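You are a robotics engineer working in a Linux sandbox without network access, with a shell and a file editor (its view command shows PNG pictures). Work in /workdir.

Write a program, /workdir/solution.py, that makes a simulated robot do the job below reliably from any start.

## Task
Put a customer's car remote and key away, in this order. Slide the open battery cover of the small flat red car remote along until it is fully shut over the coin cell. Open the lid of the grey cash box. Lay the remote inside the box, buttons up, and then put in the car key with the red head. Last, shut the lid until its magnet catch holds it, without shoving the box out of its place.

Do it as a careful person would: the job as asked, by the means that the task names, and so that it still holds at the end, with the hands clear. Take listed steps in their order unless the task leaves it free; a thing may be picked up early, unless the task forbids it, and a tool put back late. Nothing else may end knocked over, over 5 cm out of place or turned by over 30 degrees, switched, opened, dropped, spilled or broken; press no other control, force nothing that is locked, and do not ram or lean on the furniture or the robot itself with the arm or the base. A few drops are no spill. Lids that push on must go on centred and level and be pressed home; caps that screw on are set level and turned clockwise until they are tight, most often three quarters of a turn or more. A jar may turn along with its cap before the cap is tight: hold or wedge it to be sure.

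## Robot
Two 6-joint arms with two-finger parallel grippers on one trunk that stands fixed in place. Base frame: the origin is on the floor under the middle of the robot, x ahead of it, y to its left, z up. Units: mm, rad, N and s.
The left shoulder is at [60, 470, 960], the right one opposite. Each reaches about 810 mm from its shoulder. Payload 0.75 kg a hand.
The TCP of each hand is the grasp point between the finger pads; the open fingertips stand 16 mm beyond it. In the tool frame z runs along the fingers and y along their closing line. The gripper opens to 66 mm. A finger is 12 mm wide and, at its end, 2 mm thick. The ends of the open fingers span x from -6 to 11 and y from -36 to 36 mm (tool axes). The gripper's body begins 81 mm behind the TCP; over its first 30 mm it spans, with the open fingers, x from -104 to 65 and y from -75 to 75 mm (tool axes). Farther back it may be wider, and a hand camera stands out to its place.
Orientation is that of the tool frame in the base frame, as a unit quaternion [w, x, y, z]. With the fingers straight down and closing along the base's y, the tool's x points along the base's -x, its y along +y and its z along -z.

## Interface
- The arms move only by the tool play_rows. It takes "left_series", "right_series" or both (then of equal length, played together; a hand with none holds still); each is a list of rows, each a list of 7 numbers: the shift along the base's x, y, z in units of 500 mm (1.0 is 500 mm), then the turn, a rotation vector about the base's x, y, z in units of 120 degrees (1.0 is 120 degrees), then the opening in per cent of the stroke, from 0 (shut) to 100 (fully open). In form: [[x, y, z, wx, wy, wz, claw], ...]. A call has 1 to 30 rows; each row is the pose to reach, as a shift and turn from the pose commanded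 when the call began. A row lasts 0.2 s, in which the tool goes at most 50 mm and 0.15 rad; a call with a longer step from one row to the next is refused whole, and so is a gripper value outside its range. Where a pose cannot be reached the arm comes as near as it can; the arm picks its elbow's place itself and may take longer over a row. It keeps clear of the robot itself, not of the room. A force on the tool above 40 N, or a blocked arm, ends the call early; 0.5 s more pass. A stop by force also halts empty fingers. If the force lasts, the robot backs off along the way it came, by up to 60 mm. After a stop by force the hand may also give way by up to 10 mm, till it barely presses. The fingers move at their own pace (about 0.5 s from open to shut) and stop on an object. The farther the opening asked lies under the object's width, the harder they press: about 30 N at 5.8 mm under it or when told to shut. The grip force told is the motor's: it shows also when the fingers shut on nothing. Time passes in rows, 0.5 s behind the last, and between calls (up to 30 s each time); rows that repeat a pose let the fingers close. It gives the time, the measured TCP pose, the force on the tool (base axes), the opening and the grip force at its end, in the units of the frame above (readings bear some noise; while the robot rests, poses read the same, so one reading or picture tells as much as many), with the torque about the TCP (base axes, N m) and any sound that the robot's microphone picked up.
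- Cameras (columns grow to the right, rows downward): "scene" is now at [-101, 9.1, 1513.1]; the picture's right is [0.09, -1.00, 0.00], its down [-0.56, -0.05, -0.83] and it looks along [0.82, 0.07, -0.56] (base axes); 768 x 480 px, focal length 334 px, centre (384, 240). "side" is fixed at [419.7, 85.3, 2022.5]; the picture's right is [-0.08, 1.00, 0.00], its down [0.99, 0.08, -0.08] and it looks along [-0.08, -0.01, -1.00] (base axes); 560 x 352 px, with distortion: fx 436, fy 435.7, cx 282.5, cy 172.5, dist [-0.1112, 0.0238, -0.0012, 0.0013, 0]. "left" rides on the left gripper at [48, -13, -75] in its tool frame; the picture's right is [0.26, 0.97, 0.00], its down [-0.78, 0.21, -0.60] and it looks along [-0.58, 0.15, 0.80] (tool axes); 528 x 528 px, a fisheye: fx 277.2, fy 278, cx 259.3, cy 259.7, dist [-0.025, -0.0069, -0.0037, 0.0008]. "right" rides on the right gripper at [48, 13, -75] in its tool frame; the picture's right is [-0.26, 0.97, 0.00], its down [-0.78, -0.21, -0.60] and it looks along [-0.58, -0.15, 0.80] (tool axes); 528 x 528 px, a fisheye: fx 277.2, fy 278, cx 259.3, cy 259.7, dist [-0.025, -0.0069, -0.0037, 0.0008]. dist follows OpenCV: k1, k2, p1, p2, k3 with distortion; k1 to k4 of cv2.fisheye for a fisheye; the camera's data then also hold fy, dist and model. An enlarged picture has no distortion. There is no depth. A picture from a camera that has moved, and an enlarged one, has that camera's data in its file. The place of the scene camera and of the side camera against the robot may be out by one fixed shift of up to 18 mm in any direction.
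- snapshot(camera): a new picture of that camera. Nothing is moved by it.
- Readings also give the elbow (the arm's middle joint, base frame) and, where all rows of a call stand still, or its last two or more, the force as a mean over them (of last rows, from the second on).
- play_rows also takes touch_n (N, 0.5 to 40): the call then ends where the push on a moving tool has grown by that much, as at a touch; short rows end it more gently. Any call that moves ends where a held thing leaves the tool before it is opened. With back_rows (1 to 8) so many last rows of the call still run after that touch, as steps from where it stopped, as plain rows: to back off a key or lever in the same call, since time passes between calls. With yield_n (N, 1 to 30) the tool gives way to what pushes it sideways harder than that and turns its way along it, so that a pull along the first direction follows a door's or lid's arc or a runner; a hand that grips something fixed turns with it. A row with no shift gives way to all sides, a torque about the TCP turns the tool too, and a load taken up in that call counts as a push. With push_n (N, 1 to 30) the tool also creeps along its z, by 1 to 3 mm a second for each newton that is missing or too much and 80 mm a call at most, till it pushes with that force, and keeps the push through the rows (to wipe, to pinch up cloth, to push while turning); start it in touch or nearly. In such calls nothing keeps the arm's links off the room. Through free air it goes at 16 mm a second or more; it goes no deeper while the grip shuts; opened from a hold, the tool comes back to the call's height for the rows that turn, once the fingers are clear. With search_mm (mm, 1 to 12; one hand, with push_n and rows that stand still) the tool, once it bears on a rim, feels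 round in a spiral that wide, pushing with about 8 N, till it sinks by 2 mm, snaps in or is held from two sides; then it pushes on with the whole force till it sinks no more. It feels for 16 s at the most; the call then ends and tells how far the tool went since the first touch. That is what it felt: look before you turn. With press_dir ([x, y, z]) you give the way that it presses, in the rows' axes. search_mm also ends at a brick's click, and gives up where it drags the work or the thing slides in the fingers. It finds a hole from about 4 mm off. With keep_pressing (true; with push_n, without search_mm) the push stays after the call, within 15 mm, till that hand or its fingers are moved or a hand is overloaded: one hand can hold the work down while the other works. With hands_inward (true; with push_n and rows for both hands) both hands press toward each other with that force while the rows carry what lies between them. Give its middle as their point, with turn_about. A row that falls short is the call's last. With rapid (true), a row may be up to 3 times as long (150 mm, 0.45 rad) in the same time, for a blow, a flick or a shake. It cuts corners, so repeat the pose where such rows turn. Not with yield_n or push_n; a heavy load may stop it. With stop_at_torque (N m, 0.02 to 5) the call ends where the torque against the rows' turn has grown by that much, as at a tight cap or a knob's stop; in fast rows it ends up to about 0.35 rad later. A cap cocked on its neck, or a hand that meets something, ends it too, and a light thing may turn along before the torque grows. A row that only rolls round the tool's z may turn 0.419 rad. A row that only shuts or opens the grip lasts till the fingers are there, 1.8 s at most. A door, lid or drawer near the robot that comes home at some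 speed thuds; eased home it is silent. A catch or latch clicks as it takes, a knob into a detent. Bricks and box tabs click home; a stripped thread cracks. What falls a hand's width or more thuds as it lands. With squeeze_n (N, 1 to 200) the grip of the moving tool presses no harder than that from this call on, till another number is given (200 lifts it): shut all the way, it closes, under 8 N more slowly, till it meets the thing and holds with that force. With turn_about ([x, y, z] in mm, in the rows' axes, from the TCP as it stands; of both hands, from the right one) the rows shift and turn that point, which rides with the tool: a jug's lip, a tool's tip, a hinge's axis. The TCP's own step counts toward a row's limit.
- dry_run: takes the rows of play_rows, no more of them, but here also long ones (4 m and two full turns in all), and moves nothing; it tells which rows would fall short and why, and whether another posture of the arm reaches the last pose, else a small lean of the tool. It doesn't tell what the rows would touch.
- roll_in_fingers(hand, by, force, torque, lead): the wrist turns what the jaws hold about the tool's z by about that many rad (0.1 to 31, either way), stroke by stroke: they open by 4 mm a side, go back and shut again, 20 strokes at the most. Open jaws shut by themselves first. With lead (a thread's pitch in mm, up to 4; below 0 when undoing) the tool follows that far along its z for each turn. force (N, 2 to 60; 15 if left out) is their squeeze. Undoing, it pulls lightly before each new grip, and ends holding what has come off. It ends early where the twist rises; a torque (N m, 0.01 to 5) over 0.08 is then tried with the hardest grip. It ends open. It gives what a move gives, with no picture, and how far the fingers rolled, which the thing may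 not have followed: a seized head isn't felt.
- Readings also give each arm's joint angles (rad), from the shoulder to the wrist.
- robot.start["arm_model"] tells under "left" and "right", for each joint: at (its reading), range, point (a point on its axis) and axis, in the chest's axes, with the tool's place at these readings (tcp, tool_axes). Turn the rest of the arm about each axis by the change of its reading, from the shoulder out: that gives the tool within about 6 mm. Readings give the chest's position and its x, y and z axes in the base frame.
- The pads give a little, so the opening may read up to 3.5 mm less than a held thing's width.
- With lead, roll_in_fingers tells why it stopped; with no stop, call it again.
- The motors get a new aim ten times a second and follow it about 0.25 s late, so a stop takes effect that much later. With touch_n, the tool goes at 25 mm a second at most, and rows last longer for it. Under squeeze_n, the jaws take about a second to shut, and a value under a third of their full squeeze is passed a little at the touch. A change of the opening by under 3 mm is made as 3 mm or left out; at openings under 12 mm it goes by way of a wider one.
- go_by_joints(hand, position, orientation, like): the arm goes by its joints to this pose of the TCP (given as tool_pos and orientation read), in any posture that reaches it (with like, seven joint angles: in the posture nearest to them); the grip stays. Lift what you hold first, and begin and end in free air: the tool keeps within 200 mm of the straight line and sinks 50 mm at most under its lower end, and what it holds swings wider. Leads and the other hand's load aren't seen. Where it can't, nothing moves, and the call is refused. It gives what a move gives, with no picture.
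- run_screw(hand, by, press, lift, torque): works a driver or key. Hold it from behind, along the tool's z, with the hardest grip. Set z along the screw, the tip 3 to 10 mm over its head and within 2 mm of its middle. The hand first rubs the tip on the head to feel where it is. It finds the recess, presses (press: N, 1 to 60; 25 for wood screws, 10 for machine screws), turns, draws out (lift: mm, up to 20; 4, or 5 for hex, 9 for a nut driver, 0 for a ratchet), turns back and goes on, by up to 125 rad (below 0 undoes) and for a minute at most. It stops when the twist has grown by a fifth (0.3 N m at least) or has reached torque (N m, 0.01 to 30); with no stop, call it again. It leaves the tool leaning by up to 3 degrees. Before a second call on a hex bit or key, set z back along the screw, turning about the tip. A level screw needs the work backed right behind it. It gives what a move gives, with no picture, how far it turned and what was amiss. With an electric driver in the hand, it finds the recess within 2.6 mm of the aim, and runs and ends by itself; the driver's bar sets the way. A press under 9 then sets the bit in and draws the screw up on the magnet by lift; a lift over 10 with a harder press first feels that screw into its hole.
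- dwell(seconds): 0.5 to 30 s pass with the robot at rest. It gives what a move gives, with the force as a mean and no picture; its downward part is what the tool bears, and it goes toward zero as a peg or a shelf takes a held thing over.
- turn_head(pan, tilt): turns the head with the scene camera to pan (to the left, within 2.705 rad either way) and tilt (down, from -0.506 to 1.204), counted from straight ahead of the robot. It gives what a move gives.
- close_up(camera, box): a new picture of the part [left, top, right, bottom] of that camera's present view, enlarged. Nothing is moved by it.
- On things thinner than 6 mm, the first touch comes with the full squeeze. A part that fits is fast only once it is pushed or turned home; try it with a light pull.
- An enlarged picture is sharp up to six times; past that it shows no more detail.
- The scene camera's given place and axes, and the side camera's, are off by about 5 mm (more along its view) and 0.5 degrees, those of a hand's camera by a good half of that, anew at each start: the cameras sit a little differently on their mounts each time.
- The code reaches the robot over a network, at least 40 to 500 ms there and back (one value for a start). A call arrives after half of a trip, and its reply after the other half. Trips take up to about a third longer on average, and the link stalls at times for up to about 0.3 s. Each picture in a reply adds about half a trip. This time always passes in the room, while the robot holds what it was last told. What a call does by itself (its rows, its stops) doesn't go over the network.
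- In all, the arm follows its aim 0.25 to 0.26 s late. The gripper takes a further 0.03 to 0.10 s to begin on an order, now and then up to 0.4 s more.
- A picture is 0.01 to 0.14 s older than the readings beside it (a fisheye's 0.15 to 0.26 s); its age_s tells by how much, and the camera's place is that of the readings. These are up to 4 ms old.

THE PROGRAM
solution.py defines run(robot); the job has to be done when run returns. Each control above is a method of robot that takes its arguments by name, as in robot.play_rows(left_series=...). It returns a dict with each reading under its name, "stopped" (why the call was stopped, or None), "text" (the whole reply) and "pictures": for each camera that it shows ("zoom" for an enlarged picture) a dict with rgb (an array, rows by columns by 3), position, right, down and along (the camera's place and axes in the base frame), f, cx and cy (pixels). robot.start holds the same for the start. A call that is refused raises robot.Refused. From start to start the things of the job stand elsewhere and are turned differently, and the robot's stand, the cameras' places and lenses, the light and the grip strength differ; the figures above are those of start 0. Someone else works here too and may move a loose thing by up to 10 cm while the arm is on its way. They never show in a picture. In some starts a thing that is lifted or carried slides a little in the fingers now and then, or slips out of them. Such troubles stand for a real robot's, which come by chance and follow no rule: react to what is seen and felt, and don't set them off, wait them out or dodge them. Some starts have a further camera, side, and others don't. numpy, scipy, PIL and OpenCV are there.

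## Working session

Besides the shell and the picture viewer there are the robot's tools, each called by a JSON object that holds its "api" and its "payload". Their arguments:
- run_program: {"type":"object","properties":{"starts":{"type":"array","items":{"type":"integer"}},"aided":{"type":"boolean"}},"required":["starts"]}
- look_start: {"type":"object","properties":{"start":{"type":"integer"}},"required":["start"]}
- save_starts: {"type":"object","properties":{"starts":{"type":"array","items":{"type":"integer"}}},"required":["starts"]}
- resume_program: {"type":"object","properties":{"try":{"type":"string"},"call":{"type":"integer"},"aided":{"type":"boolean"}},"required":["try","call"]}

Start 0 reads:
clock: 0.0
left_tool_pos: [300.4, 470.3, 1157.8]
left_orientation: [-0.003, 0.001, 1.0, 0.0]
left_contact_force: [0.2, 0.3, 0.4]
left_wrist_torque: [0.0, -0.04, -0.05]
left_width: 66.0
left_grip_force: 0.1
left_joint angles: [-0.002, -0.335, 0.0, 1.585, 0.0, 1.901, -0.003]
left_elbow: [18.2, 470.1, 1262.9]
right_tool_pos: [300.4, -469.6, 1158.1]
right_orientation: [-0.003, 0.002, 1.0, 0.001]
right_contact_force: [-0.7, 0.1, 0.3]
right_wrist_torque: [-0.02, 0.01, 0.02]
right_width: 66.0
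right_grip_force: 0.1
right_joint angles: [-0.002, -0.335, 0.0, 1.585, 0.003, 1.901, 0.002]
right_elbow: [16.9, -470.1, 1263.0]
chest position: [-0.2, 0.0, 960.0]
chest axes: [[1.0, 0.0, 0.0], [0.0, 1.0, 0.0], [0.0, 0.0, 1.0]]
head pan, tilt: [0.086, 0.595]
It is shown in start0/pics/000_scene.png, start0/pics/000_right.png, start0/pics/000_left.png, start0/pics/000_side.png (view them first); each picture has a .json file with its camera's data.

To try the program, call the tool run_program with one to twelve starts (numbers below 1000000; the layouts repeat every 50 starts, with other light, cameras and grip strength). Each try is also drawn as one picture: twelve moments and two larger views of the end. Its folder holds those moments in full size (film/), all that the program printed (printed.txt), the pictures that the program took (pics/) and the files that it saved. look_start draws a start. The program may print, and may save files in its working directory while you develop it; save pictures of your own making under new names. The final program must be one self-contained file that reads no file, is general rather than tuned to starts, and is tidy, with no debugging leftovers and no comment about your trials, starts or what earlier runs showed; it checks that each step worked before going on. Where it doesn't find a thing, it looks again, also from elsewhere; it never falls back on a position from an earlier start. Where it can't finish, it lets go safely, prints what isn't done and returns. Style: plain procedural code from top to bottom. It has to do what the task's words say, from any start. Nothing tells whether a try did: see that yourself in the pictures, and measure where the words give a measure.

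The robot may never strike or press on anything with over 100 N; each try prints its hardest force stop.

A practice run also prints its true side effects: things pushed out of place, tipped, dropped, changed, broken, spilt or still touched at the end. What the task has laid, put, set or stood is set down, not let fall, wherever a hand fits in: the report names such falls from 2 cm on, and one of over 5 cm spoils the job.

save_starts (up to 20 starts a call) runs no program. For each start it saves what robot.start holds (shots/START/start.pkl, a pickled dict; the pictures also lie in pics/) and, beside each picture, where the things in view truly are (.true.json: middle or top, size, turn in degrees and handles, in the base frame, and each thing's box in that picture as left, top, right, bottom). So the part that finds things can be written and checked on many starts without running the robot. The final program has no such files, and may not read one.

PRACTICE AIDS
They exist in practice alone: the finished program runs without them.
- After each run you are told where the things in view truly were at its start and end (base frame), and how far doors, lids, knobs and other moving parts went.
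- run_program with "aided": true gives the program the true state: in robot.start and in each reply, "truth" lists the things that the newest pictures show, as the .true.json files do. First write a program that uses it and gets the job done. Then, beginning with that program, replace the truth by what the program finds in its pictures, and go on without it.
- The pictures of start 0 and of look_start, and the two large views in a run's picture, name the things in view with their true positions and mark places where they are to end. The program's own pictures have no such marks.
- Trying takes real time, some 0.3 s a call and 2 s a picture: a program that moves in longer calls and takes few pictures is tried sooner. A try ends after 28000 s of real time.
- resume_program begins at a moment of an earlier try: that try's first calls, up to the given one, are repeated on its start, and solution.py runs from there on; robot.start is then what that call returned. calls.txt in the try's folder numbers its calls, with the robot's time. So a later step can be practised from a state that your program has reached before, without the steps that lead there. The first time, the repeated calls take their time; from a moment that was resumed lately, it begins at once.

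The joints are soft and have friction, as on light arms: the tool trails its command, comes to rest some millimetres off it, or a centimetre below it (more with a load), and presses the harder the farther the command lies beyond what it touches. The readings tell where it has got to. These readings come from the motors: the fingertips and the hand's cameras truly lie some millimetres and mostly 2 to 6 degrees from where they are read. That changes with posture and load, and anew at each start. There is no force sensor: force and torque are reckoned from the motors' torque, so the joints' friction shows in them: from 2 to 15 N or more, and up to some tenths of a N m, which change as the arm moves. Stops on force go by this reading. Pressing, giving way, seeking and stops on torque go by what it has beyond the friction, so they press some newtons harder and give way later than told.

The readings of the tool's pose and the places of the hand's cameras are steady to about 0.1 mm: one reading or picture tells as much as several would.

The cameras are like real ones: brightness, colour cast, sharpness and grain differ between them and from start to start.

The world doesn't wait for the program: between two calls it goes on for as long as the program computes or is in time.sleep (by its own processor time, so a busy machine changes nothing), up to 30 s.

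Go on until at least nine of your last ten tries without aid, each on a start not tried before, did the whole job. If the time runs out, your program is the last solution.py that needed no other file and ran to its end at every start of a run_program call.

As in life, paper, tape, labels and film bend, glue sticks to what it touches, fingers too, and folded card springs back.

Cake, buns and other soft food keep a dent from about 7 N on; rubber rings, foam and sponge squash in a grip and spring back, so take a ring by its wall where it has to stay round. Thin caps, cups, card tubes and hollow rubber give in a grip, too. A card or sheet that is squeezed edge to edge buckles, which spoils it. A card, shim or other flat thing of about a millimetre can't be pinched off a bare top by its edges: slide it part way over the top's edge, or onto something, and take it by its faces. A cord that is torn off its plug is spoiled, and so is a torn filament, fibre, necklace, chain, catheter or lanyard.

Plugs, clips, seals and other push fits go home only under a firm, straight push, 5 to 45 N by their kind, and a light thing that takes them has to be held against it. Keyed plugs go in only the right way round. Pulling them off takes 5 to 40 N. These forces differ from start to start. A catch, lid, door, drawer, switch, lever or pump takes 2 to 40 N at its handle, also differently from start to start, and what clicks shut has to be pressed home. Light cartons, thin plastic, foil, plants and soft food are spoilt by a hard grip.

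```bash
cd /workdir; ls -laR . | head -60; cat start0/pics/*.json; nproc; python3 -V
```

```text
.:
total 16
drwxr-xr-x  4 agent agent 4096 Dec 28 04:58 .
drwxr-xr-x 22 root  root  4096 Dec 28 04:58 ..
drwxr-xr-x  2 agent agent 4096 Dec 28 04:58 pics
drwxr-xr-x  3 agent agent 4096 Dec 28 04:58 start0

./pics:
total 8
drwxr-xr-x 2 agent agent 4096 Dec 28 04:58 .
drwxr-xr-x 4 agent agent 4096 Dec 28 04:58 ..

./start0:
total 12
drwxr-xr-x 3 agent agent 4096 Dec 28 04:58 .
drwxr-xr-x 4 agent agent 4096 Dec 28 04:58 ..
drwxr-xr-x 2 agent agent 4096 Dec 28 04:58 pics

./start0/pics:
total 1560
drwxr-xr-x 2 agent agent   4096 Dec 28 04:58 .
drwxr-xr-x 3 agent agent   4096 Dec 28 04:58 ..
-rw-r--r-- 1 agent agent    271 Jan  1  1970 000_left.json
-rw-r--r-- 1 agent agent 374669 Jan  1  1970 000_left.png
-rw-r--r-- 1 agent agent    274 Jan  1  1970 000_right.json
-rw-r--r-- 1 agent agent 369197 Jan  1  1970 000_right.png
-rw-r--r-- 1 agent agent    194 Jan  1  1970 000_scene.json
-rw-r--r-- 1 agent agent 566934 Jan  1  1970 000_scene.png
-rw-r--r-- 1 agent agent    272 Jan  1  1970 000_side.json
-rw-r--r-- 1 agent agent 253575 Jan  1  1970 000_side.png
{"position": [252.9, 457.0, 1231.4], "right": [-0.2549, 0.967, 0.0016], "down": [0.7806, 0.2047, 0.5905], "along": [0.5707, 0.1517, -0.807], "f": 277.2, "cx": 259.3, "cy": 259.7, "fy": 278.0, "dist": [-0.025, -0.0069, -0.0037, 0.0008], "model": "fisheye", "age_s": 0.229}{"position": [252.2, -457.6, 1232.3], "right": [0.2587, 0.966, 0.0012], "down": [0.7793, -0.2095, 0.5905], "along": [0.5706, -0.1518, -0.8071], "f": 277.2, "cx": 259.3, "cy": 259.7, "fy": 278.0, "dist": [-0.025, -0.0069, -0.0037, 0.0008], "model": "fisheye", "age_s": 0.215}{"position": [-101.0, 9.1, 1513.1], "right": [0.0862, -0.9963, 0.0], "down": [-0.5587, -0.0483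, -0.8279], "along": [0.8249, 0.0714, -0.5608], "f": 334.5, "cx": 384.0, "cy": 240.0, "age_s": 0.05}{"position": [419.7, 85.3, 2022.5], "right": [-0.0753, 0.9972, 0.0], "down": [0.994, 0.0751, -0.0791], "along": [-0.0789, -0.006, -0.9969], "f": 436.0, "cx": 282.5, "cy": 172.5, "fy": 435.7, "dist": [-0.1112, 0.0238, -0.0012, 0.0013, 0], "model": "radial", "age_s": 0.046}2
Python 3.13.15
```

View /workdir/start0/pics/000_scene.png

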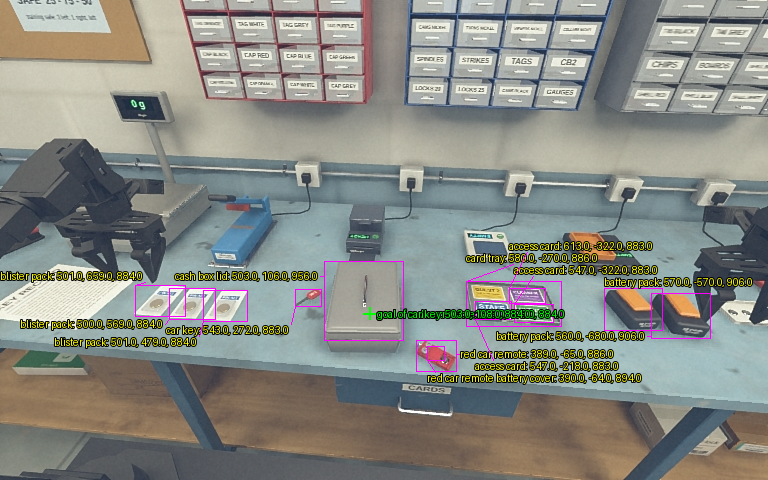

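View /workdir/start0/pics/000_right.png

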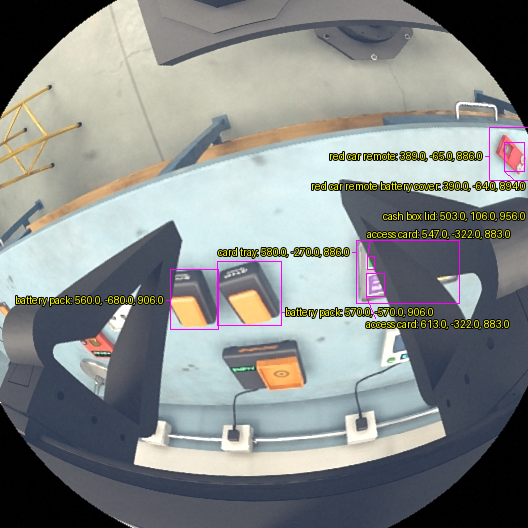

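View /workdir/start0/pics/000_left.png

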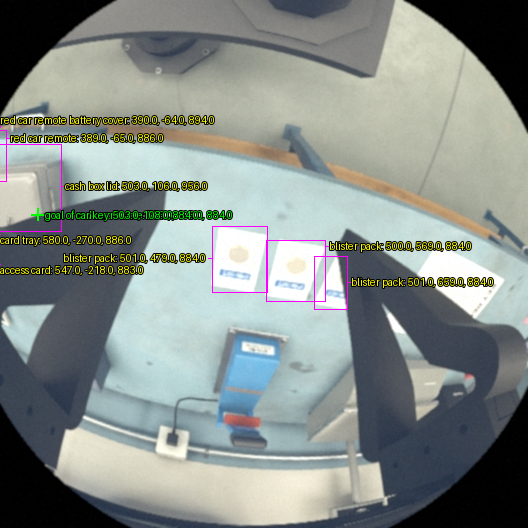

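View /workdir/start0/pics/000_side.png

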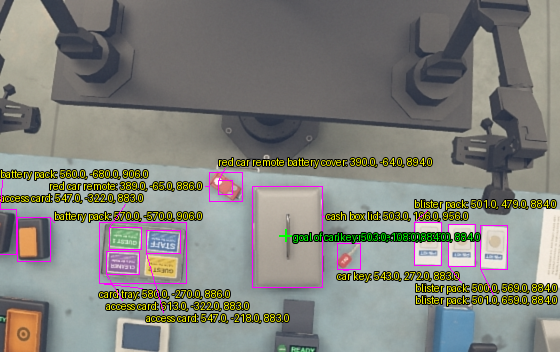

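{"api": "save_starts", "payload": {"starts": [0,1,2,3,4,5,6,7,8,9,10,11,12,13,14,15,16,17,18,19]}}

```text
shots/0: start.pkl, pics/000_scene.true.json, pics/000_right.true.json, pics/000_left.true.json, pics/000_side.true.json
shots/1: start.pkl, pics/000_scene.true.json, pics/000_right.true.json, pics/000_left.true.json, pics/000_side.true.json
shots/2: start.pkl, pics/000_scene.true.json, pics/000_right.true.json, pics/000_left.true.json, pics/000_side.true.json
shots/3: start.pkl, pics/000_scene.true.json, pics/000_right.true.json, pics/000_left.true.json, pics/000_side.true.json
shots/4: start.pkl, pics/000_scene.true.json, pics/000_right.true.json, pics/000_left.true.json, pics/000_side.true.json
shots/5: start.pkl, pics/000_scene.true.json, pics/000_right.true.json, pics/000_left.true.json, pics/000_side.true.json
shots/6: start.pkl, pics/000_scene.true.json, pics/000_right.true.json, pics/000_left.true.json, pics/000_side.true.json
shots/7: start.pkl, pics/000_scene.true.json, pics/000_right.true.json, pics/000_left.true.json, pics/000_side.true.json
shots/8: start.pkl, pics/000_scene.true.json, pics/000_right.true.json, pics/000_left.true.json, pics/000_side.true.json
shots/9: start.pkl, pics/000_scene.true.json, pics/000_right.true.json, pics/000_left.true.json, pics/000_side.true.json
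shots/10: start.pkl, pics/000_scene.true.json, pics/000_right.true.json, pics/000_left.true.json, pics/000_side.true.json
shots/11: start.pkl, pics/000_scene.true.json, pics/000_right.true.json, pics/000_left.true.json, pics/000_side.true.json
shots/12: start.pkl, pics/000_scene.true.json, pics/000_right.true.json, pics/000_left.true.json, pics/000_side.true.json
shots/13: start.pkl, pics/000_scene.true.json, pics/000_right.true.json, pics/000_left.true.json, pics/000_side.true.json
shots/14: start.pkl, pics/000_scene.true.json, pics/000_right.true.json, pics/000_left.true.json, pics/000_side.true.json
shots/15: start.pkl, pics/000_scene.true.json, pics/000_right.true.json, pics/000_left.true.json, pics/000_side.true.json
shots/16: start.pkl, pics/000_scene.true.json, pics/000_right.true.json, pics/000_left.true.json, pics/000_side.true.json
shots/17: start.pkl, pics/000_scene.true.json, pics/000_right.true.json, pics/000_left.true.json, pics/000_side.true.json
shots/18: start.pkl, pics/000_scene.true.json, pics/000_right.true.json, pics/000_left.true.json, pics/000_side.true.json
shots/19: start.pkl, pics/000_scene.true.json, pics/000_right.true.json, pics/000_left.true.json, pics/000_side.true.json
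```

{"api": "look_start", "payload": {"start": 1}}

```text
clock: 0.0
left_tool_pos: [300.2, 470.4, 1158.1]
left_orientation: [-0.004, 0.001, 1.0, 0.0]
left_contact_force: [0.8, -0.6, 0.2]
left_wrist_torque: [0.03, 0.01, 0.01]
left_width: 66.0
left_grip_force: 0.0
left_joint angles: [-0.002, -0.335, 0.0, 1.585, 0.0, 1.901, -0.003]
left_elbow: [16.9, 470.0, 1263.1]
right_tool_pos: [290.9, -202.1, 1213.6]
right_orientation: [-0.005, -0.002, 1.0, -0.004]
right_contact_force: [0.1, 0.0, -0.7]
right_wrist_torque: [0.0, -0.04, 0.0]
right_width: 66.0
right_grip_force: 0.0
right_joint angles: [0.859, 0.159, 0.0, 0.822, 0.002, 2.171, 0.855]
right_elbow: [130.0, -388.8, 1246.9]
chest position: [0.1, 0.0, 960.0]
chest axes: [[1.0, 0.0004, 0.0], [-0.0004, 1.0, 0.0], [0.0, 0.0, 1.0]]
head pan, tilt: [-0.23, 0.878]
pictures: runs/002_start1/pics/000_scene.png, runs/002_start1/pics/000_right.png, runs/002_start1/pics/000_left.png, runs/002_start1/pics/000_side.png
```

{"api": "save_starts", "payload": {"starts": [20,21,22,23,24,25,26,27,28,29,30,31,32,33,34,35,36,37,38,39]}}

```text
shots/20: start.pkl, pics/000_scene.true.json, pics/000_right.true.json, pics/000_left.true.json, pics/000_side.true.json
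shots/21: start.pkl, pics/000_scene.true.json, pics/000_right.true.json, pics/000_left.true.json, pics/000_side.true.json
shots/22: start.pkl, pics/000_scene.true.json, pics/000_right.true.json, pics/000_left.true.json, pics/000_side.true.json
shots/23: start.pkl, pics/000_scene.true.json, pics/000_right.true.json, pics/000_left.true.json, pics/000_side.true.json
shots/24: start.pkl, pics/000_scene.true.json, pics/000_right.true.json, pics/000_left.true.json, pics/000_side.true.json
shots/25: start.pkl, pics/000_scene.true.json, pics/000_right.true.json, pics/000_left.true.json, pics/000_side.true.json
shots/26: start.pkl, pics/000_scene.true.json, pics/000_right.true.json, pics/000_left.true.json, pics/000_side.true.json
shots/27: start.pkl, pics/000_scene.true.json, pics/000_right.true.json, pics/000_left.true.json, pics/000_side.true.json
shots/28: start.pkl, pics/000_scene.true.json, pics/000_right.true.json, pics/000_left.true.json, pics/000_side.true.json
shots/29: start.pkl, pics/000_scene.true.json, pics/000_right.true.json, pics/000_left.true.json, pics/000_side.true.json
shots/30: start.pkl, pics/000_scene.true.json, pics/000_right.true.json, pics/000_left.true.json, pics/000_side.true.json
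shots/31: start.pkl, pics/000_scene.true.json, pics/000_right.true.json, pics/000_left.true.json, pics/000_side.true.json
shots/32: start.pkl, pics/000_scene.true.json, pics/000_right.true.json, pics/000_left.true.json, pics/000_side.true.json
shots/33: start.pkl, pics/000_scene.true.json, pics/000_right.true.json, pics/000_left.true.json, pics/000_side.true.json
shots/34: start.pkl, pics/000_scene.true.json, pics/000_right.true.json, pics/000_left.true.json, pics/000_side.true.json
shots/35: start.pkl, pics/000_scene.true.json, pics/000_right.true.json, pics/000_left.true.json, pics/000_side.true.json
shots/36: start.pkl, pics/000_scene.true.json, pics/000_right.true.json, pics/000_left.true.json, pics/000_side.true.json
shots/37: start.pkl, pics/000_scene.true.json, pics/000_right.true.json, pics/000_left.true.json, pics/000_side.true.json
shots/38: start.pkl, pics/000_scene.true.json, pics/000_right.true.json, pics/000_left.true.json, pics/000_side.true.json
shots/39: start.pkl, pics/000_scene.true.json, pics/000_right.true.json, pics/000_left.true.json, pics/000_side.true.json
```

{"api": "save_starts", "payload": {"starts": [40,41,42,43,44,45,46,47,48,49]}}

```text
shots/40: start.pkl, pics/000_scene.true.json, pics/000_right.true.json, pics/000_left.true.json, pics/000_side.true.json
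shots/41: start.pkl, pics/000_scene.true.json, pics/000_right.true.json, pics/000_left.true.json, pics/000_side.true.json
shots/42: start.pkl, pics/000_scene.true.json, pics/000_right.true.json, pics/000_left.true.json, pics/000_side.true.json
shots/43: start.pkl, pics/000_scene.true.json, pics/000_right.true.json, pics/000_left.true.json, pics/000_side.true.json
shots/44: start.pkl, pics/000_scene.true.json, pics/000_right.true.json, pics/000_left.true.json, pics/000_side.true.json
shots/45: start.pkl, pics/000_scene.true.json, pics/000_right.true.json, pics/000_left.true.json, pics/000_side.true.json
shots/46: start.pkl, pics/000_scene.true.json, pics/000_right.true.json, pics/000_left.true.json, pics/000_side.true.json
shots/47: start.pkl, pics/000_scene.true.json, pics/000_right.true.json, pics/000_left.true.json, pics/000_side.true.json
shots/48: start.pkl, pics/000_scene.true.json, pics/000_right.true.json, pics/000_left.true.json, pics/000_side.true.json
shots/49: start.pkl, pics/000_scene.true.json, pics/000_right.true.json, pics/000_left.true.json, pics/000_side.true.json
```

```bash
cd /workdir; ls shots/0 shots/0/pics; cat shots/0/pics/000_scene.true.json; echo; python3 -c "
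import pickle
s=pickle.load(open('shots/0/start.pkl','rb'))
for k,v in s.items():
    if k=='pictures':
        for c,p in v.items(): print(c,{a:(b if a!='rgb' else b.shape) for a,b in p.items()})
    else: print(k,repr(v))
"
```

```text
shots/0:
pics
start.pkl

shots/0/pics:
000_left.json
000_left.png
000_left.true.json
000_right.json
000_right.png
000_right.true.json
000_scene.json
000_scene.png
000_scene.true.json
000_side.json
000_side.png
000_side.true.json
{"time_s": 0.0, "things": [{"name": "red car remote battery cover", "centre": [390.0, -64.0, 894.0], "handles": [[386.0, -70.0, 895.0]], "moves": "slides", "axis": [0.51, 0.86, 0.0], "now": 24.0, "shut_open": [0.0, 24.0], "box": [427, 346, 444, 360]}, {"name": "cash box lid", "centre": [503.0, 106.0, 956.0], "handles": [[510.0, 21.0, 940.0]], "moves": "turns", "axis": [-1.0, -0.08, 0.0], "pivot": [496.0, 194.0, 934.0], "now": -0.0, "shut_open": [0.0, 105.0], "box": [324, 261, 403, 340]}, {"name": "red car remote", "centre": [389.0, -65.0, 886.0], "size": [40.0, 80.0, 13.0], "yaw": 150.0, "tilt": 0, "foot_top_z": [880.0, 893.0], "box": [416, 340, 456, 371]}, {"name": "cash box", "top": [503.0, 108.0, 884.0], "size": [229.0, 147.0], "yaw": 5.0}, {"name": "car key", "centre": [543.0, 272.0, 883.0], "size": [78.0, 26.0, 7.0], "yaw": 143.0, "tilt": 0, "foot_top_z": [880.0, 887.0], "box": [295, 289, 321, 306]}, {"name": "blister pack", "centre": [501.0, 479.0, 884.0], "size": [70.0, 110.0, 9.0], "yaw": -88.0, "tilt": 0, "foot_top_z": [880.0, 889.0], "box": [203, 290, 247, 321]}, {"name": "blister pack", "centre": [500.0, 569.0, 884.0], "size": [70.0, 110.0, 9.0], "yaw": -87.0, "tilt": 0, "foot_top_z": [880.0, 889.0], "box": [169, 288, 215, 319]}, {"name": "blister pack", "centre": [501.0, 659.0, 884.0], "size": [70.0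, 110.0, 9.0], "yaw": -91.0, "tilt": 0, "foot_top_z": [880.0, 889.0], "box": [135, 285, 185, 316]}, {"name": "battery pack", "centre": [570.0, -570.0, 906.0], "size": [74.0, 110.0, 52.0], "yaw": -82.0, "tilt": 0, "foot_top_z": [880.0, 932.0], "box": [604, 288, 662, 330]}, {"name": "access card", "centre": [547.0, -322.0, 883.0], "size": [85.0, 54.0, 1.0], "yaw": -91.0, "tilt": 0, "foot_top_z": [883.0, 884.0], "box": [514, 304, 553, 322]}, {"name": "battery pack", "centre": [560.0, -680.0, 906.0], "size": [74.0, 110.0, 52.0], "yaw": -95.0, "tilt": 0, "foot_top_z": [880.0, 932.0], "box": [651, 293, 710, 338]}, {"name": "card tray", "centre": [580.0, -270.0, 886.0], "size": [220.0, 140.0, 12.0], "yaw": -90.0, "tilt": 0, "foot_top_z": [880.0, 892.0], "box": [466, 281, 561, 326]}, {"name": "access card", "centre": [613.0, -322.0, 883.0], "size": [85.0, 54.0, 1.0], "yaw": -89.0, "tilt": 0, "foot_top_z": [883.0, 884.0], "box": [509, 288, 545, 303]}, {"name": "access card", "centre": [547.0, -218.0, 883.0], "size": [85.0, 54.0, 1.0], "yaw": -91.0, "tilt": 0, "foot_top_z": [883.0, 884.0], "box": [475, 301, 511, 319]}]}
stopped None
text 'clock: 0.0\nleft_tool_pos: [300.4, 470.3, 1157.8]\nleft_orientation: [-0.003, 0.001, 1.0, 0.0]\nleft_contact_force: [0.2, 0.3, 0.4]\nleft_wrist_torque: [0.0, -0.04, -0.05]\nleft_width: 66.0\nleft_grip_force: 0.1\nleft_joint angles: [-0.002, -0.335, 0.0, 1.585, 0.0, 1.901, -0.003]\nleft_elbow: [18.2, 470.1, 1262.9]\nright_tool_pos: [300.4, -469.6, 1158.1]\nright_orientation: [-0.003, 0.002, 1.0, 0.001]\nright_contact_force: [-0.7, 0.1, 0.3]\nright_wrist_torque: [-0.02, 0.01, 0.02]\nright_width: 66.0\nright_grip_force: 0.1\nright_joint angles: [-0.002, -0.335, 0.0, 1.585, 0.003, 1.901, 0.002]\nright_elbow: [16.9, -470.1, 1263.0]\nchest position: [-0.2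, 0.0, 960.0]\nchest axes: [[1.0, 0.0, 0.0], [0.0, 1.0, 0.0], [0.0, 0.0, 1.0]]\nhead pan, tilt: [0.086, 0.595]'
clock 0.0
left_tool_pos [300.4, 470.3, 1157.8]
left_orientation [-0.003, 0.001, 1.0, 0.0]
left_contact_force [0.2, 0.3, 0.4]
left_wrist_torque [0.0, -0.04, -0.05]
left_width 66.0
left_grip_force 0.1
left_joint angles [-0.002, -0.335, 0.0, 1.585, 0.0, 1.901, -0.003]
left_elbow [18.2, 470.1, 1262.9]
right_tool_pos [300.4, -469.6, 1158.1]
right_orientation [-0.003, 0.002, 1.0, 0.001]
right_contact_force [-0.7, 0.1, 0.3]
right_wrist_torque [-0.02, 0.01, 0.02]
right_width 66.0
right_grip_force 0.1
right_joint angles [-0.002, -0.335, 0.0, 1.585, 0.003, 1.901, 0.002]
right_elbow [16.9, -470.1, 1263.0]
chest position [-0.2, 0.0, 960.0]
chest axes [[1.0, 0.0, 0.0], [0.0, 1.0, 0.0], [0.0, 0.0, 1.0]]
head pan, tilt [0.086, 0.595]
scene {'position': array([-101. ,    9.1, 1513.1]), 'right': array([ 0.0862, -0.9963,  0.    ]), 'down': array([-0.5587, -0.0483, -0.8279]), 'along': array([ 0.8249,  0.0714, -0.5608]), 'f': 334.5, 'cx': 384.0, 'cy': 240.0, 'age_s': 0.05, 'rgb': (480, 768, 3)}
right {'position': array([ 252.2, -457.6, 1232.3]), 'right': array([0.2587, 0.966 , 0.0012]), 'down': array([ 0.7793, -0.2095,  0.5905]), 'along': array([ 0.5706, -0.1518, -0.8071]), 'f': 277.2, 'cx': 259.3, 'cy': 259.7, 'fy': 278.0, 'dist': array([-0.025 , -0.0069, -0.0037,  0.0008]), 'model': 'fisheye', 'age_s': 0.215, 'rgb': (528, 528, 3)}
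left {'position': array([ 252.9,  457. , 1231.4]), 'right': array([-0.2549,  0.967 ,  0.0016]), 'down': array([0.7806, 0.2047, 0.5905]), 'along': array([ 0.5707,  0.1517, -0.807 ]), 'f': 277.2, 'cx': 259.3, 'cy': 259.7, 'fy': 278.0, 'dist': array([-0.025 , -0.0069, -0.0037,  0.0008]), 'model': 'fisheye', 'age_s': 0.229, 'rgb': (528, 528, 3)}
side {'position': array([ 419.7,   85.3, 2022.5]), 'right': array([-0.0753,  0.9972,  0.    ]), 'down': array([ 0.994 ,  0.0751, -0.0791]), 'along': array([-0.0789, -0.006 , -0.9969]), 'f': 436.0, 'cx': 282.5, 'cy': 172.5, 'fy': 435.7, 'dist': array([-0.1112,  0.0238, -0.0012,  0.0013,  0.    ]), 'model': 'radial', 'age_s': 0.046, 'rgb': (352, 560, 3)}
arm_model {'left': {'at': [-0.00175, -0.33528, 0.0, 1.58511, 0.0007, 1.90031, -0.00349], 'range': [[-3.05433, 3.05433], [-1.81514, 1.22173], [0.0, 0.0], [0.03491, 3.10669], [-3.05433, 3.05433], [-1.8326, 2.19911], [-3.05433, 3.05433]], 'point': [[60.0, 470.0, -48.0], [60.0, 470.0, 0.0], [60.0, 470.0, 0.0], [17.5, 469.9, 302.9], [207.3, 470.3, 366.0], [302.2, 470.4, 397.5], [301.3, 470.4, 292.8]], 'axis': [[0.0, 0.0, -1.0], [-0.0017, 1.0, 0.0], [0.0, 0.0, 0.0], [-0.0017, 1.0, 0.0], [-0.9489, -0.0016, -0.3155], [-0.0015, 1.0, -0.0006], [0.0085, 0.0006, 1.0]], 'slides': [False, False, False, False, False, False, False], 'tcp': [300.5, 470.3, 197.8], 'tool_axes': [[-1.0, 0.0012, 0.0077], [0.0012, 1.0, -0.0006], [-0.0077, -0.0006, -1.0]]}, 'right': {'at': [-0.00087, -0.33545, 0.0, 1.58424, 0.00279, 1.90066, 0.00227], 'range': [[-3.05433, 3.05433], [-1.81514, 1.22173], [0.0, 0.0], [0.03491, 3.10669], [-3.05433, 3.05433], [-1.8326, 2.19911], [-3.05433, 3.05433]], 'point': [[60.0, -470.0, -48.1], [60.0, -470.0, 0.0], [60.0, -470.0, 0.0], [17.5, -470.0, 302.9], [207.2, -470.1, 366.2], [302.1, -470.2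, 397.8], [301.2, -469.9, 293.1]], 'axis': [[0.0, 0.0, 1.0], [0.0009, 1.0, 0.0], [0.0, 0.0, 0.0], [0.0009, 1.0, 0.0], [0.9486, -0.0008, 0.3165], [0.0, 1.0, 0.0026], [-0.0078, 0.0026, -1.0]], 'slides': [False, False, False, False, False, False, False], 'tcp': [300.6, -469.7, 198.1], 'tool_axes': [[-1.0, 0.0031, 0.007], [0.0031, 1.0, 0.0026], [-0.007, 0.0026, -1.0]]}}
```

View /workdir/runs/002_start1/pics/000_scene.png

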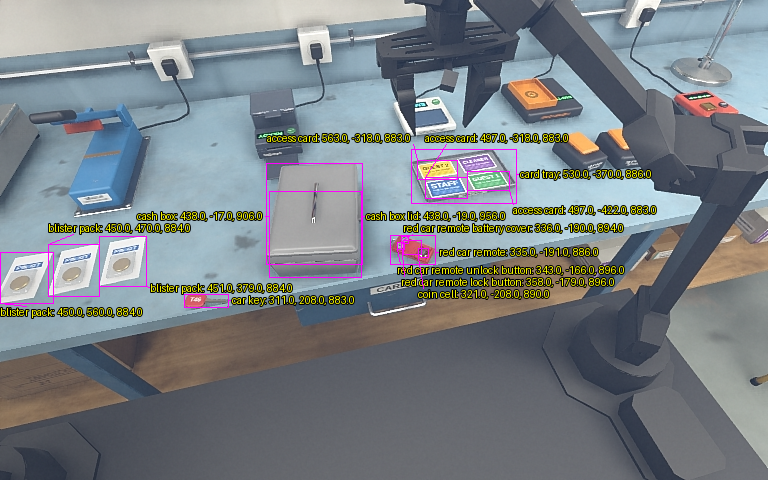

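```bash
cd /workdir; cat > tab.py <<'E'
import json,pickle,glob
for i in range(50):
    T={}
    for f in glob.glob(f'shots/{i}/pics/*.true.json'):
        for t in json.load(open(f))['things']:
            T.setdefault(t['name'],{}).update(t)
    s=pickle.load(open(f'shots/{i}/start.pkl','rb'))
    r=T.get('red car remote',{});c=T.get('red car remote battery cover',{});l=T.get('cash box lid',{});b=T.get('cash box',{});k=T.get('car key',{})
    I=lambda v:None if v is None else [int(x) for x in v]
    print(i,'R',I(r.get('centre')),I(r.get('size')),r.get('yaw'),'cov',c.get('now'),c.get('shut_open'),'| B',I(b.get('top') or b.get('centre')),I(b.get('size')),b.get('yaw'),'H',I(l.get('handles',[None])[0]),'P',I(l.get('pivot')),l.get('shut_open'),'| K',I(k.get('centre')),I(k.get('size')),k.get('yaw'),'side' in s['pictures'])
E
python3 tab.py
```

```text
0 R [389, -65, 886] [40, 80, 13] 150.0 cov 24.0 [0.0, 24.0] | B [503, 108, 884] [229, 147] 5.0 H [510, 21, 940] P [496, 194, 934] [0.0, 105.0] | K [543, 272, 883] [78, 26, 7] 143.0 True
1 R [335, -191, 886] [40, 80, 13] 139.0 cov 24.0 [0.0, 24.0] | B [438, -17, 906] [250, 168, 53] -10.0 H [423, -103, 940] P [453, 68, 934] [0.0, 105.0] | K [311, 208, 883] [78, 26, 7] -104.0 True
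2 R [362, -206, 886] [40, 80, 13] -51.0 cov 24.0 [0.0, 24.0] | B [421, -7, 884] [229, 147] -144.0 H [369, 63, 940] P [472, -76, 934] [0.0, 105.0] | K [369, 221, 883] [78, 26, 7] 24.0 True
3 R [380, -100, 886] [40, 80, 13] 90.0 cov 24.0 [0.0, 24.0] | B None None None H [369, 43, 940] P [520, 127, 934] [0.0, 105.0] | K [398, 298, 883] [78, 26, 7] -87.0 True
4 R [398, -169, 886] [40, 80, 13] 153.0 cov 24.0 [0.0, 24.0] | B [413, 16, 884] [229, 147] -20.0 H [383, -66, 940] P [443, 97, 934] [0.0, 105.0] | K [501, 225, 883] [78, 26, 7] 71.0 True
5 R [363, -194, 886] [40, 80, 13] -102.0 cov 24.0 [0.0, 24.0] | B [422, 30, 884] [229, 147] 139.0 H [479, 96, 940] P [366, -35, 934] [0.0, 105.0] | K [510, 230, 883] [78, 26, 7] 87.0 True
6 R [446, -147, 886] [40, 80, 13] -84.0 cov 24.0 [0.0, 24.0] | B None None None H [433, 80, 940] P [606, 80, 934] [0.0, 105.0] | K [399, 161, 883] [78, 26, 7] 99.0 True
7 R [392, -149, 886] [40, 80, 13] 70.0 cov 24.0 [0.0, 24.0] | B None None None H [357, 50, 940] P [528, 18, 934] [0.0, 105.0] | K [623, 297, 883] [78, 26, 7] -78.0 True
8 R [465, -132, 886] [40, 80, 13] 28.0 cov 24.0 [0.0, 24.0] | B None None None H [517, -35, 940] P [529, 138, 934] [0.0, 105.0] | K [507, 280, 883] [78, 26, 7] 106.0 True
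9 R [334, -114, 886] [40, 80, 13] 73.0 cov 24.0 [0.0, 24.0] | B None None None H [433, 30, 940] P [606, 30, 934] [0.0, 105.0] | K [479, 245, 883] [78, 26, 7] -80.0 True
10 R [380, -250, 886] [40, 80, 13] 90.0 cov 24.0 [0.0, 24.0] | B [433, -70, 906] [250, 168, 53] 73.0 H [516, -96, 940] P [351, -45, 934] [0.0, 105.0] | K [347, 289, 883] [78, 26, 7] -47.0 True
11 R [446, -191, 886] [40, 80, 13] 62.0 cov 24.0 [0.0, 24.0] | B [468, 7, 906] [250, 168, 53] 5.0 H [475, -80, 940] P [461, 93, 934] [0.0, 105.0] | K [328, 173, 883] [78, 26, 7] 53.0 True
12 R [439, -136, 886] [40, 80, 13] 122.0 cov 24.0 [0.0, 24.0] | B None None None H [433, 80, 940] P [606, 80, 934] [0.0, 105.0] | K [381, 175, 883] [78, 26, 7] -3.0 True
13 R [351, -132, 886] [40, 80, 13] 133.0 cov 24.0 [0.0, 24.0] | B [436, 74, 884] [250, 168, 53] 156.0 H [472, 153, 940] P [401, -4, 934] [0.0, 105.0] | K [368, 342, 883] [78, 26, 7] -127.0 True
14 R [402, -252, 886] [40, 80, 13] 21.0 cov 24.0 [0.0, 24.0] | B None None None H [451, 8, 940] P [470, 179, 934] [0.0, 105.0] | K [422, 243, 883] [78, 26, 7] 8.0 True
15 R [481, -189, 886] [40, 80, 13] 60.0 cov 24.0 [0.0, 24.0] | B None None None H [482, 116, 940] P [510, -55, 934] [0.0, 105.0] | K [648, 223, 883] [78, 26, 7] -180.0 True
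16 R [363, -124, 886] [40, 80, 13] 82.0 cov 24.0 [0.0, 24.0] | B None None None H [428, 19, 940] P [484, 182, 934] [0.0, 105.0] | K [383, 279, 883] [78, 26, 7] -28.0 True
17 R [395, -94, 886] [40, 80, 13] -26.0 cov 24.0 [0.0, 24.0] | B None None None H [428, 8, 940] P [493, 169, 934] [0.0, 105.0] | K [352, 274, 883] [78, 26, 7] 63.0 True
18 R [434, -101, 886] [40, 80, 13] 163.0 cov 24.0 [0.0, 24.0] | B [487, 125, 906] [250, 168, 53] 101.0 H [572, 142, 940] P [403, 108, 934] [0.0, 105.0] | K [365, 454, 883] [78, 26, 7] -68.0 True
19 R [326, -21, 886] [40, 80, 13] 178.0 cov 24.0 [0.0, 24.0] | B None None None H [540, 36, 940] P [367, 30, 934] [0.0, 105.0] | K [561, 278, 883] [78, 26, 7] -80.0 True
20 R [380, -150, 886] [40, 80, 13] 90.0 cov 24.0 [0.0, 24.0] | B None None None H [350, -27, 940] P [473, 95, 934] [0.0, 105.0] | K [587, 314, 883] [78, 26, 7] 95.0 True
21 R [379, -48, 886] [40, 80, 13] -44.0 cov 24.0 [0.0, 24.0] | B None None None H [433, 80, 940] P [606, 80, 934] [0.0, 105.0] | K [394, 149, 883] [78, 26, 7] 91.0 True
22 R [407, -131, 886] [40, 80, 13] -21.0 cov 24.0 [0.0, 24.0] | B [420, 159, 906] [250, 168, 53] -131.0 H [355, 216, 940] P [485, 102, 934] [0.0, 105.0] | K [358, 338, 883] [78, 26, 7] -1.0 True
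23 R [348, -106, 886] [40, 80, 13] 71.0 cov 24.0 [0.0, 24.0] | B [469, 91, 906] [250, 168, 53] 83.0 H [555, 80, 940] P [384, 102, 934] [0.0, 105.0] | K [589, 322, 883] [78, 26, 7] -10.0 True
24 R [354, -209, 886] [40, 80, 13] -134.0 cov 24.0 [0.0, 24.0] | B [520, -120, 906] [250, 168, 53] -90.0 H [433, -120, 940] P [606, -120, 934] [0.0, 105.0] | K [387, 83, 883] [78, 26, 7] -179.0 True
25 R [406, -155, 886] [40, 80, 13] -148.0 cov 24.0 [0.0, 24.0] | B None None None H [395, 152, 940] P [421, -19, 934] [0.0, 105.0] | K [434, 342, 883] [78, 26, 7] -92.0 True
26 R [380, -150, 886] [40, 80, 13] 90.0 cov 24.0 [0.0, 24.0] | B None None None H [344, 50, 940] P [511, 4, 934] [0.0, 105.0] | K [426, 325, 883] [78, 26, 7] -107.0 True
27 R [412, -144, 886] [40, 80, 13] 53.0 cov 24.0 [0.0, 24.0] | B None None None H [568, 43, 940] P [399, 82, 934] [0.0, 105.0] | K [600, 266, 883] [78, 26, 7] 65.0 True
28 R [337, -108, 886] [40, 80, 13] -132.0 cov 24.0 [0.0, 24.0] | B [415, 81, 884] [250, 168, 53] -8.0 H [403, -5, 940] P [427, 166, 934] [0.0, 105.0] | K [361, 311, 883] [78, 26, 7] -8.0 True
29 R [321, -13, 886] [40, 80, 13] -171.0 cov 24.0 [0.0, 24.0] | B None None None H [574, 44, 940] P [401, 29, 934] [0.0, 105.0] | K [422, 322, 883] [78, 26, 7] -58.0 True
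30 R [501, -125, 886] [40, 80, 13] -90.0 cov 24.0 [0.0, 24.0] | B None None None H [487, 112, 940] P [523, -57, 934] [0.0, 105.0] | K [527, 308, 883] [78, 26, 7] 26.0 True
31 R [422, -82, 886] [40, 80, 13] -112.0 cov 24.0 [0.0, 24.0] | B None None None H [563, 94, 940] P [390, 100, 934] [0.0, 105.0] | K [344, 342, 883] [78, 26, 7] 114.0 True
32 R [333, -178, 886] [40, 80, 13] -87.0 cov 24.0 [0.0, 24.0] | B None None None H [373, 87, 940] P [499, -32, 934] [0.0, 105.0] | K [589, 269, 883] [78, 26, 7] -24.0 True
33 R [388, -133, 886] [40, 80, 13] 130.0 cov 24.0 [0.0, 24.0] | B None None None H [386, 83, 940] P [557, 57, 934] [0.0, 105.0] | K [545, 301, 883] [78, 26, 7] -124.0 True
34 R [420, -249, 886] [40, 80, 13] 127.0 cov 24.0 [0.0, 24.0] | B [456, -13, 906] [250, 168, 53] 3.0 H [460, -100, 940] P [452, 73, 934] [0.0, 105.0] | K [426, 224, 883] [78, 26, 7] -4.0 True
35 R [374, -109, 886] [40, 80, 13] -102.0 cov 24.0 [0.0, 24.0] | B None None None H [433, -20, 940] P [606, -20, 934] [0.0, 105.0] | K [558, 229, 883] [78, 26, 7] -58.0 True
36 R [337, -207, 886] [40, 80, 13] 109.0 cov 24.0 [0.0, 24.0] | B None None None H [376, 129, 940] P [430, -36, 934] [0.0, 105.0] | K [405, 252, 883] [78, 26, 7] -171.0 True
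37 R [338, -179, 886] [40, 80, 13] 149.0 cov 24.0 [0.0, 24.0] | B None None None H [396, -9, 940] P [569, -25, 934] [0.0, 105.0] | K [425, 216, 883] [78, 26, 7] 102.0 True
38 R [384, -209, 886] [40, 80, 13] -161.0 cov 24.0 [0.0, 24.0] | B [445, -31, 906] [250, 168, 53] -167.0 H [426, 54, 940] P [464, -115, 934] [0.0, 105.0] | K [346, 129, 883] [78, 26, 7] -140.0 True
39 R [444, -233, 886] [40, 80, 13] -76.0 cov 24.0 [0.0, 24.0] | B None None None H [455, 112, 940] P [431, -59, 934] [0.0, 105.0] | K [563, 211, 883] [78, 26, 7] -39.0 True
40 R [366, -109, 886] [40, 80, 13] 74.0 cov 24.0 [0.0, 24.0] | B None None None H [433, 80, 940] P [606, 80, 934] [0.0, 105.0] | K [529, 293, 883] [78, 26, 7] -81.0 True
41 R [380, -150, 886] [40, 80, 13] 90.0 cov 24.0 [0.0, 24.0] | B None None None H [475, 67, 940] P [455, -104, 934] [0.0, 105.0] | K [449, 197, 883] [78, 26, 7] 44.0 True
42 R [413, -160, 886] [40, 80, 13] 168.0 cov 24.0 [0.0, 24.0] | B None None None H [416, 91, 940] P [569, 12, 934] [0.0, 105.0] | K [533, 294, 883] [78, 26, 7] -41.0 True
43 R [453, -207, 886] [40, 80, 13] 92.0 cov 24.0 [0.0, 24.0] | B None None None H [366, -65, 940] P [495, 50, 934] [0.0, 105.0] | K [524, 225, 883] [78, 26, 7] -133.0 True
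44 R [465, -209, 886] [40, 80, 13] -90.0 cov 24.0 [0.0, 24.0] | B None None None H [446, -121, 940] P [480, 48, 934] [0.0, 105.0] | K [630, 276, 883] [78, 26, 7] -151.0 True
45 R [427, -155, 886] [40, 80, 13] 10.0 cov 24.0 [0.0, 24.0] | B None None None H [433, 80, 940] P [606, 80, 934] [0.0, 105.0] | K [353, 216, 883] [78, 26, 7] -58.0 True
46 R [347, -252, 886] [40, 80, 13] -120.0 cov 24.0 [0.0, 24.0] | B [455, -86, 884] [250, 168, 53] -169.0 H [439, 0, 940] P [471, -171, 934] [0.0, 105.0] | K [529, 216, 883] [78, 26, 7] -39.0 True
47 R [351, -24, 886] [40, 80, 13] -94.0 cov 24.0 [0.0, 24.0] | B None None None H [428, 25, 940] P [601, 17, 934] [0.0, 105.0] | K [571, 343, 883] [78, 26, 7] -110.0 True
48 R [411, -159, 886] [40, 80, 13] -110.0 cov 24.0 [0.0, 24.0] | B [482, 37, 884] [229, 147] -109.0 H [399, 65, 940] P [564, 10, 934] [0.0, 105.0] | K [487, 352, 883] [78, 26, 7] 149.0 True
49 R [385, -36, 886] [40, 80, 13] 95.0 cov 24.0 [0.0, 24.0] | B [494, 168, 906] [250, 168, 53] 88.0 H [581, 165, 940] P [408, 171, 934] [0.0, 105.0] | K [464, 370, 883] [78, 26, 7] 143.0 True
```

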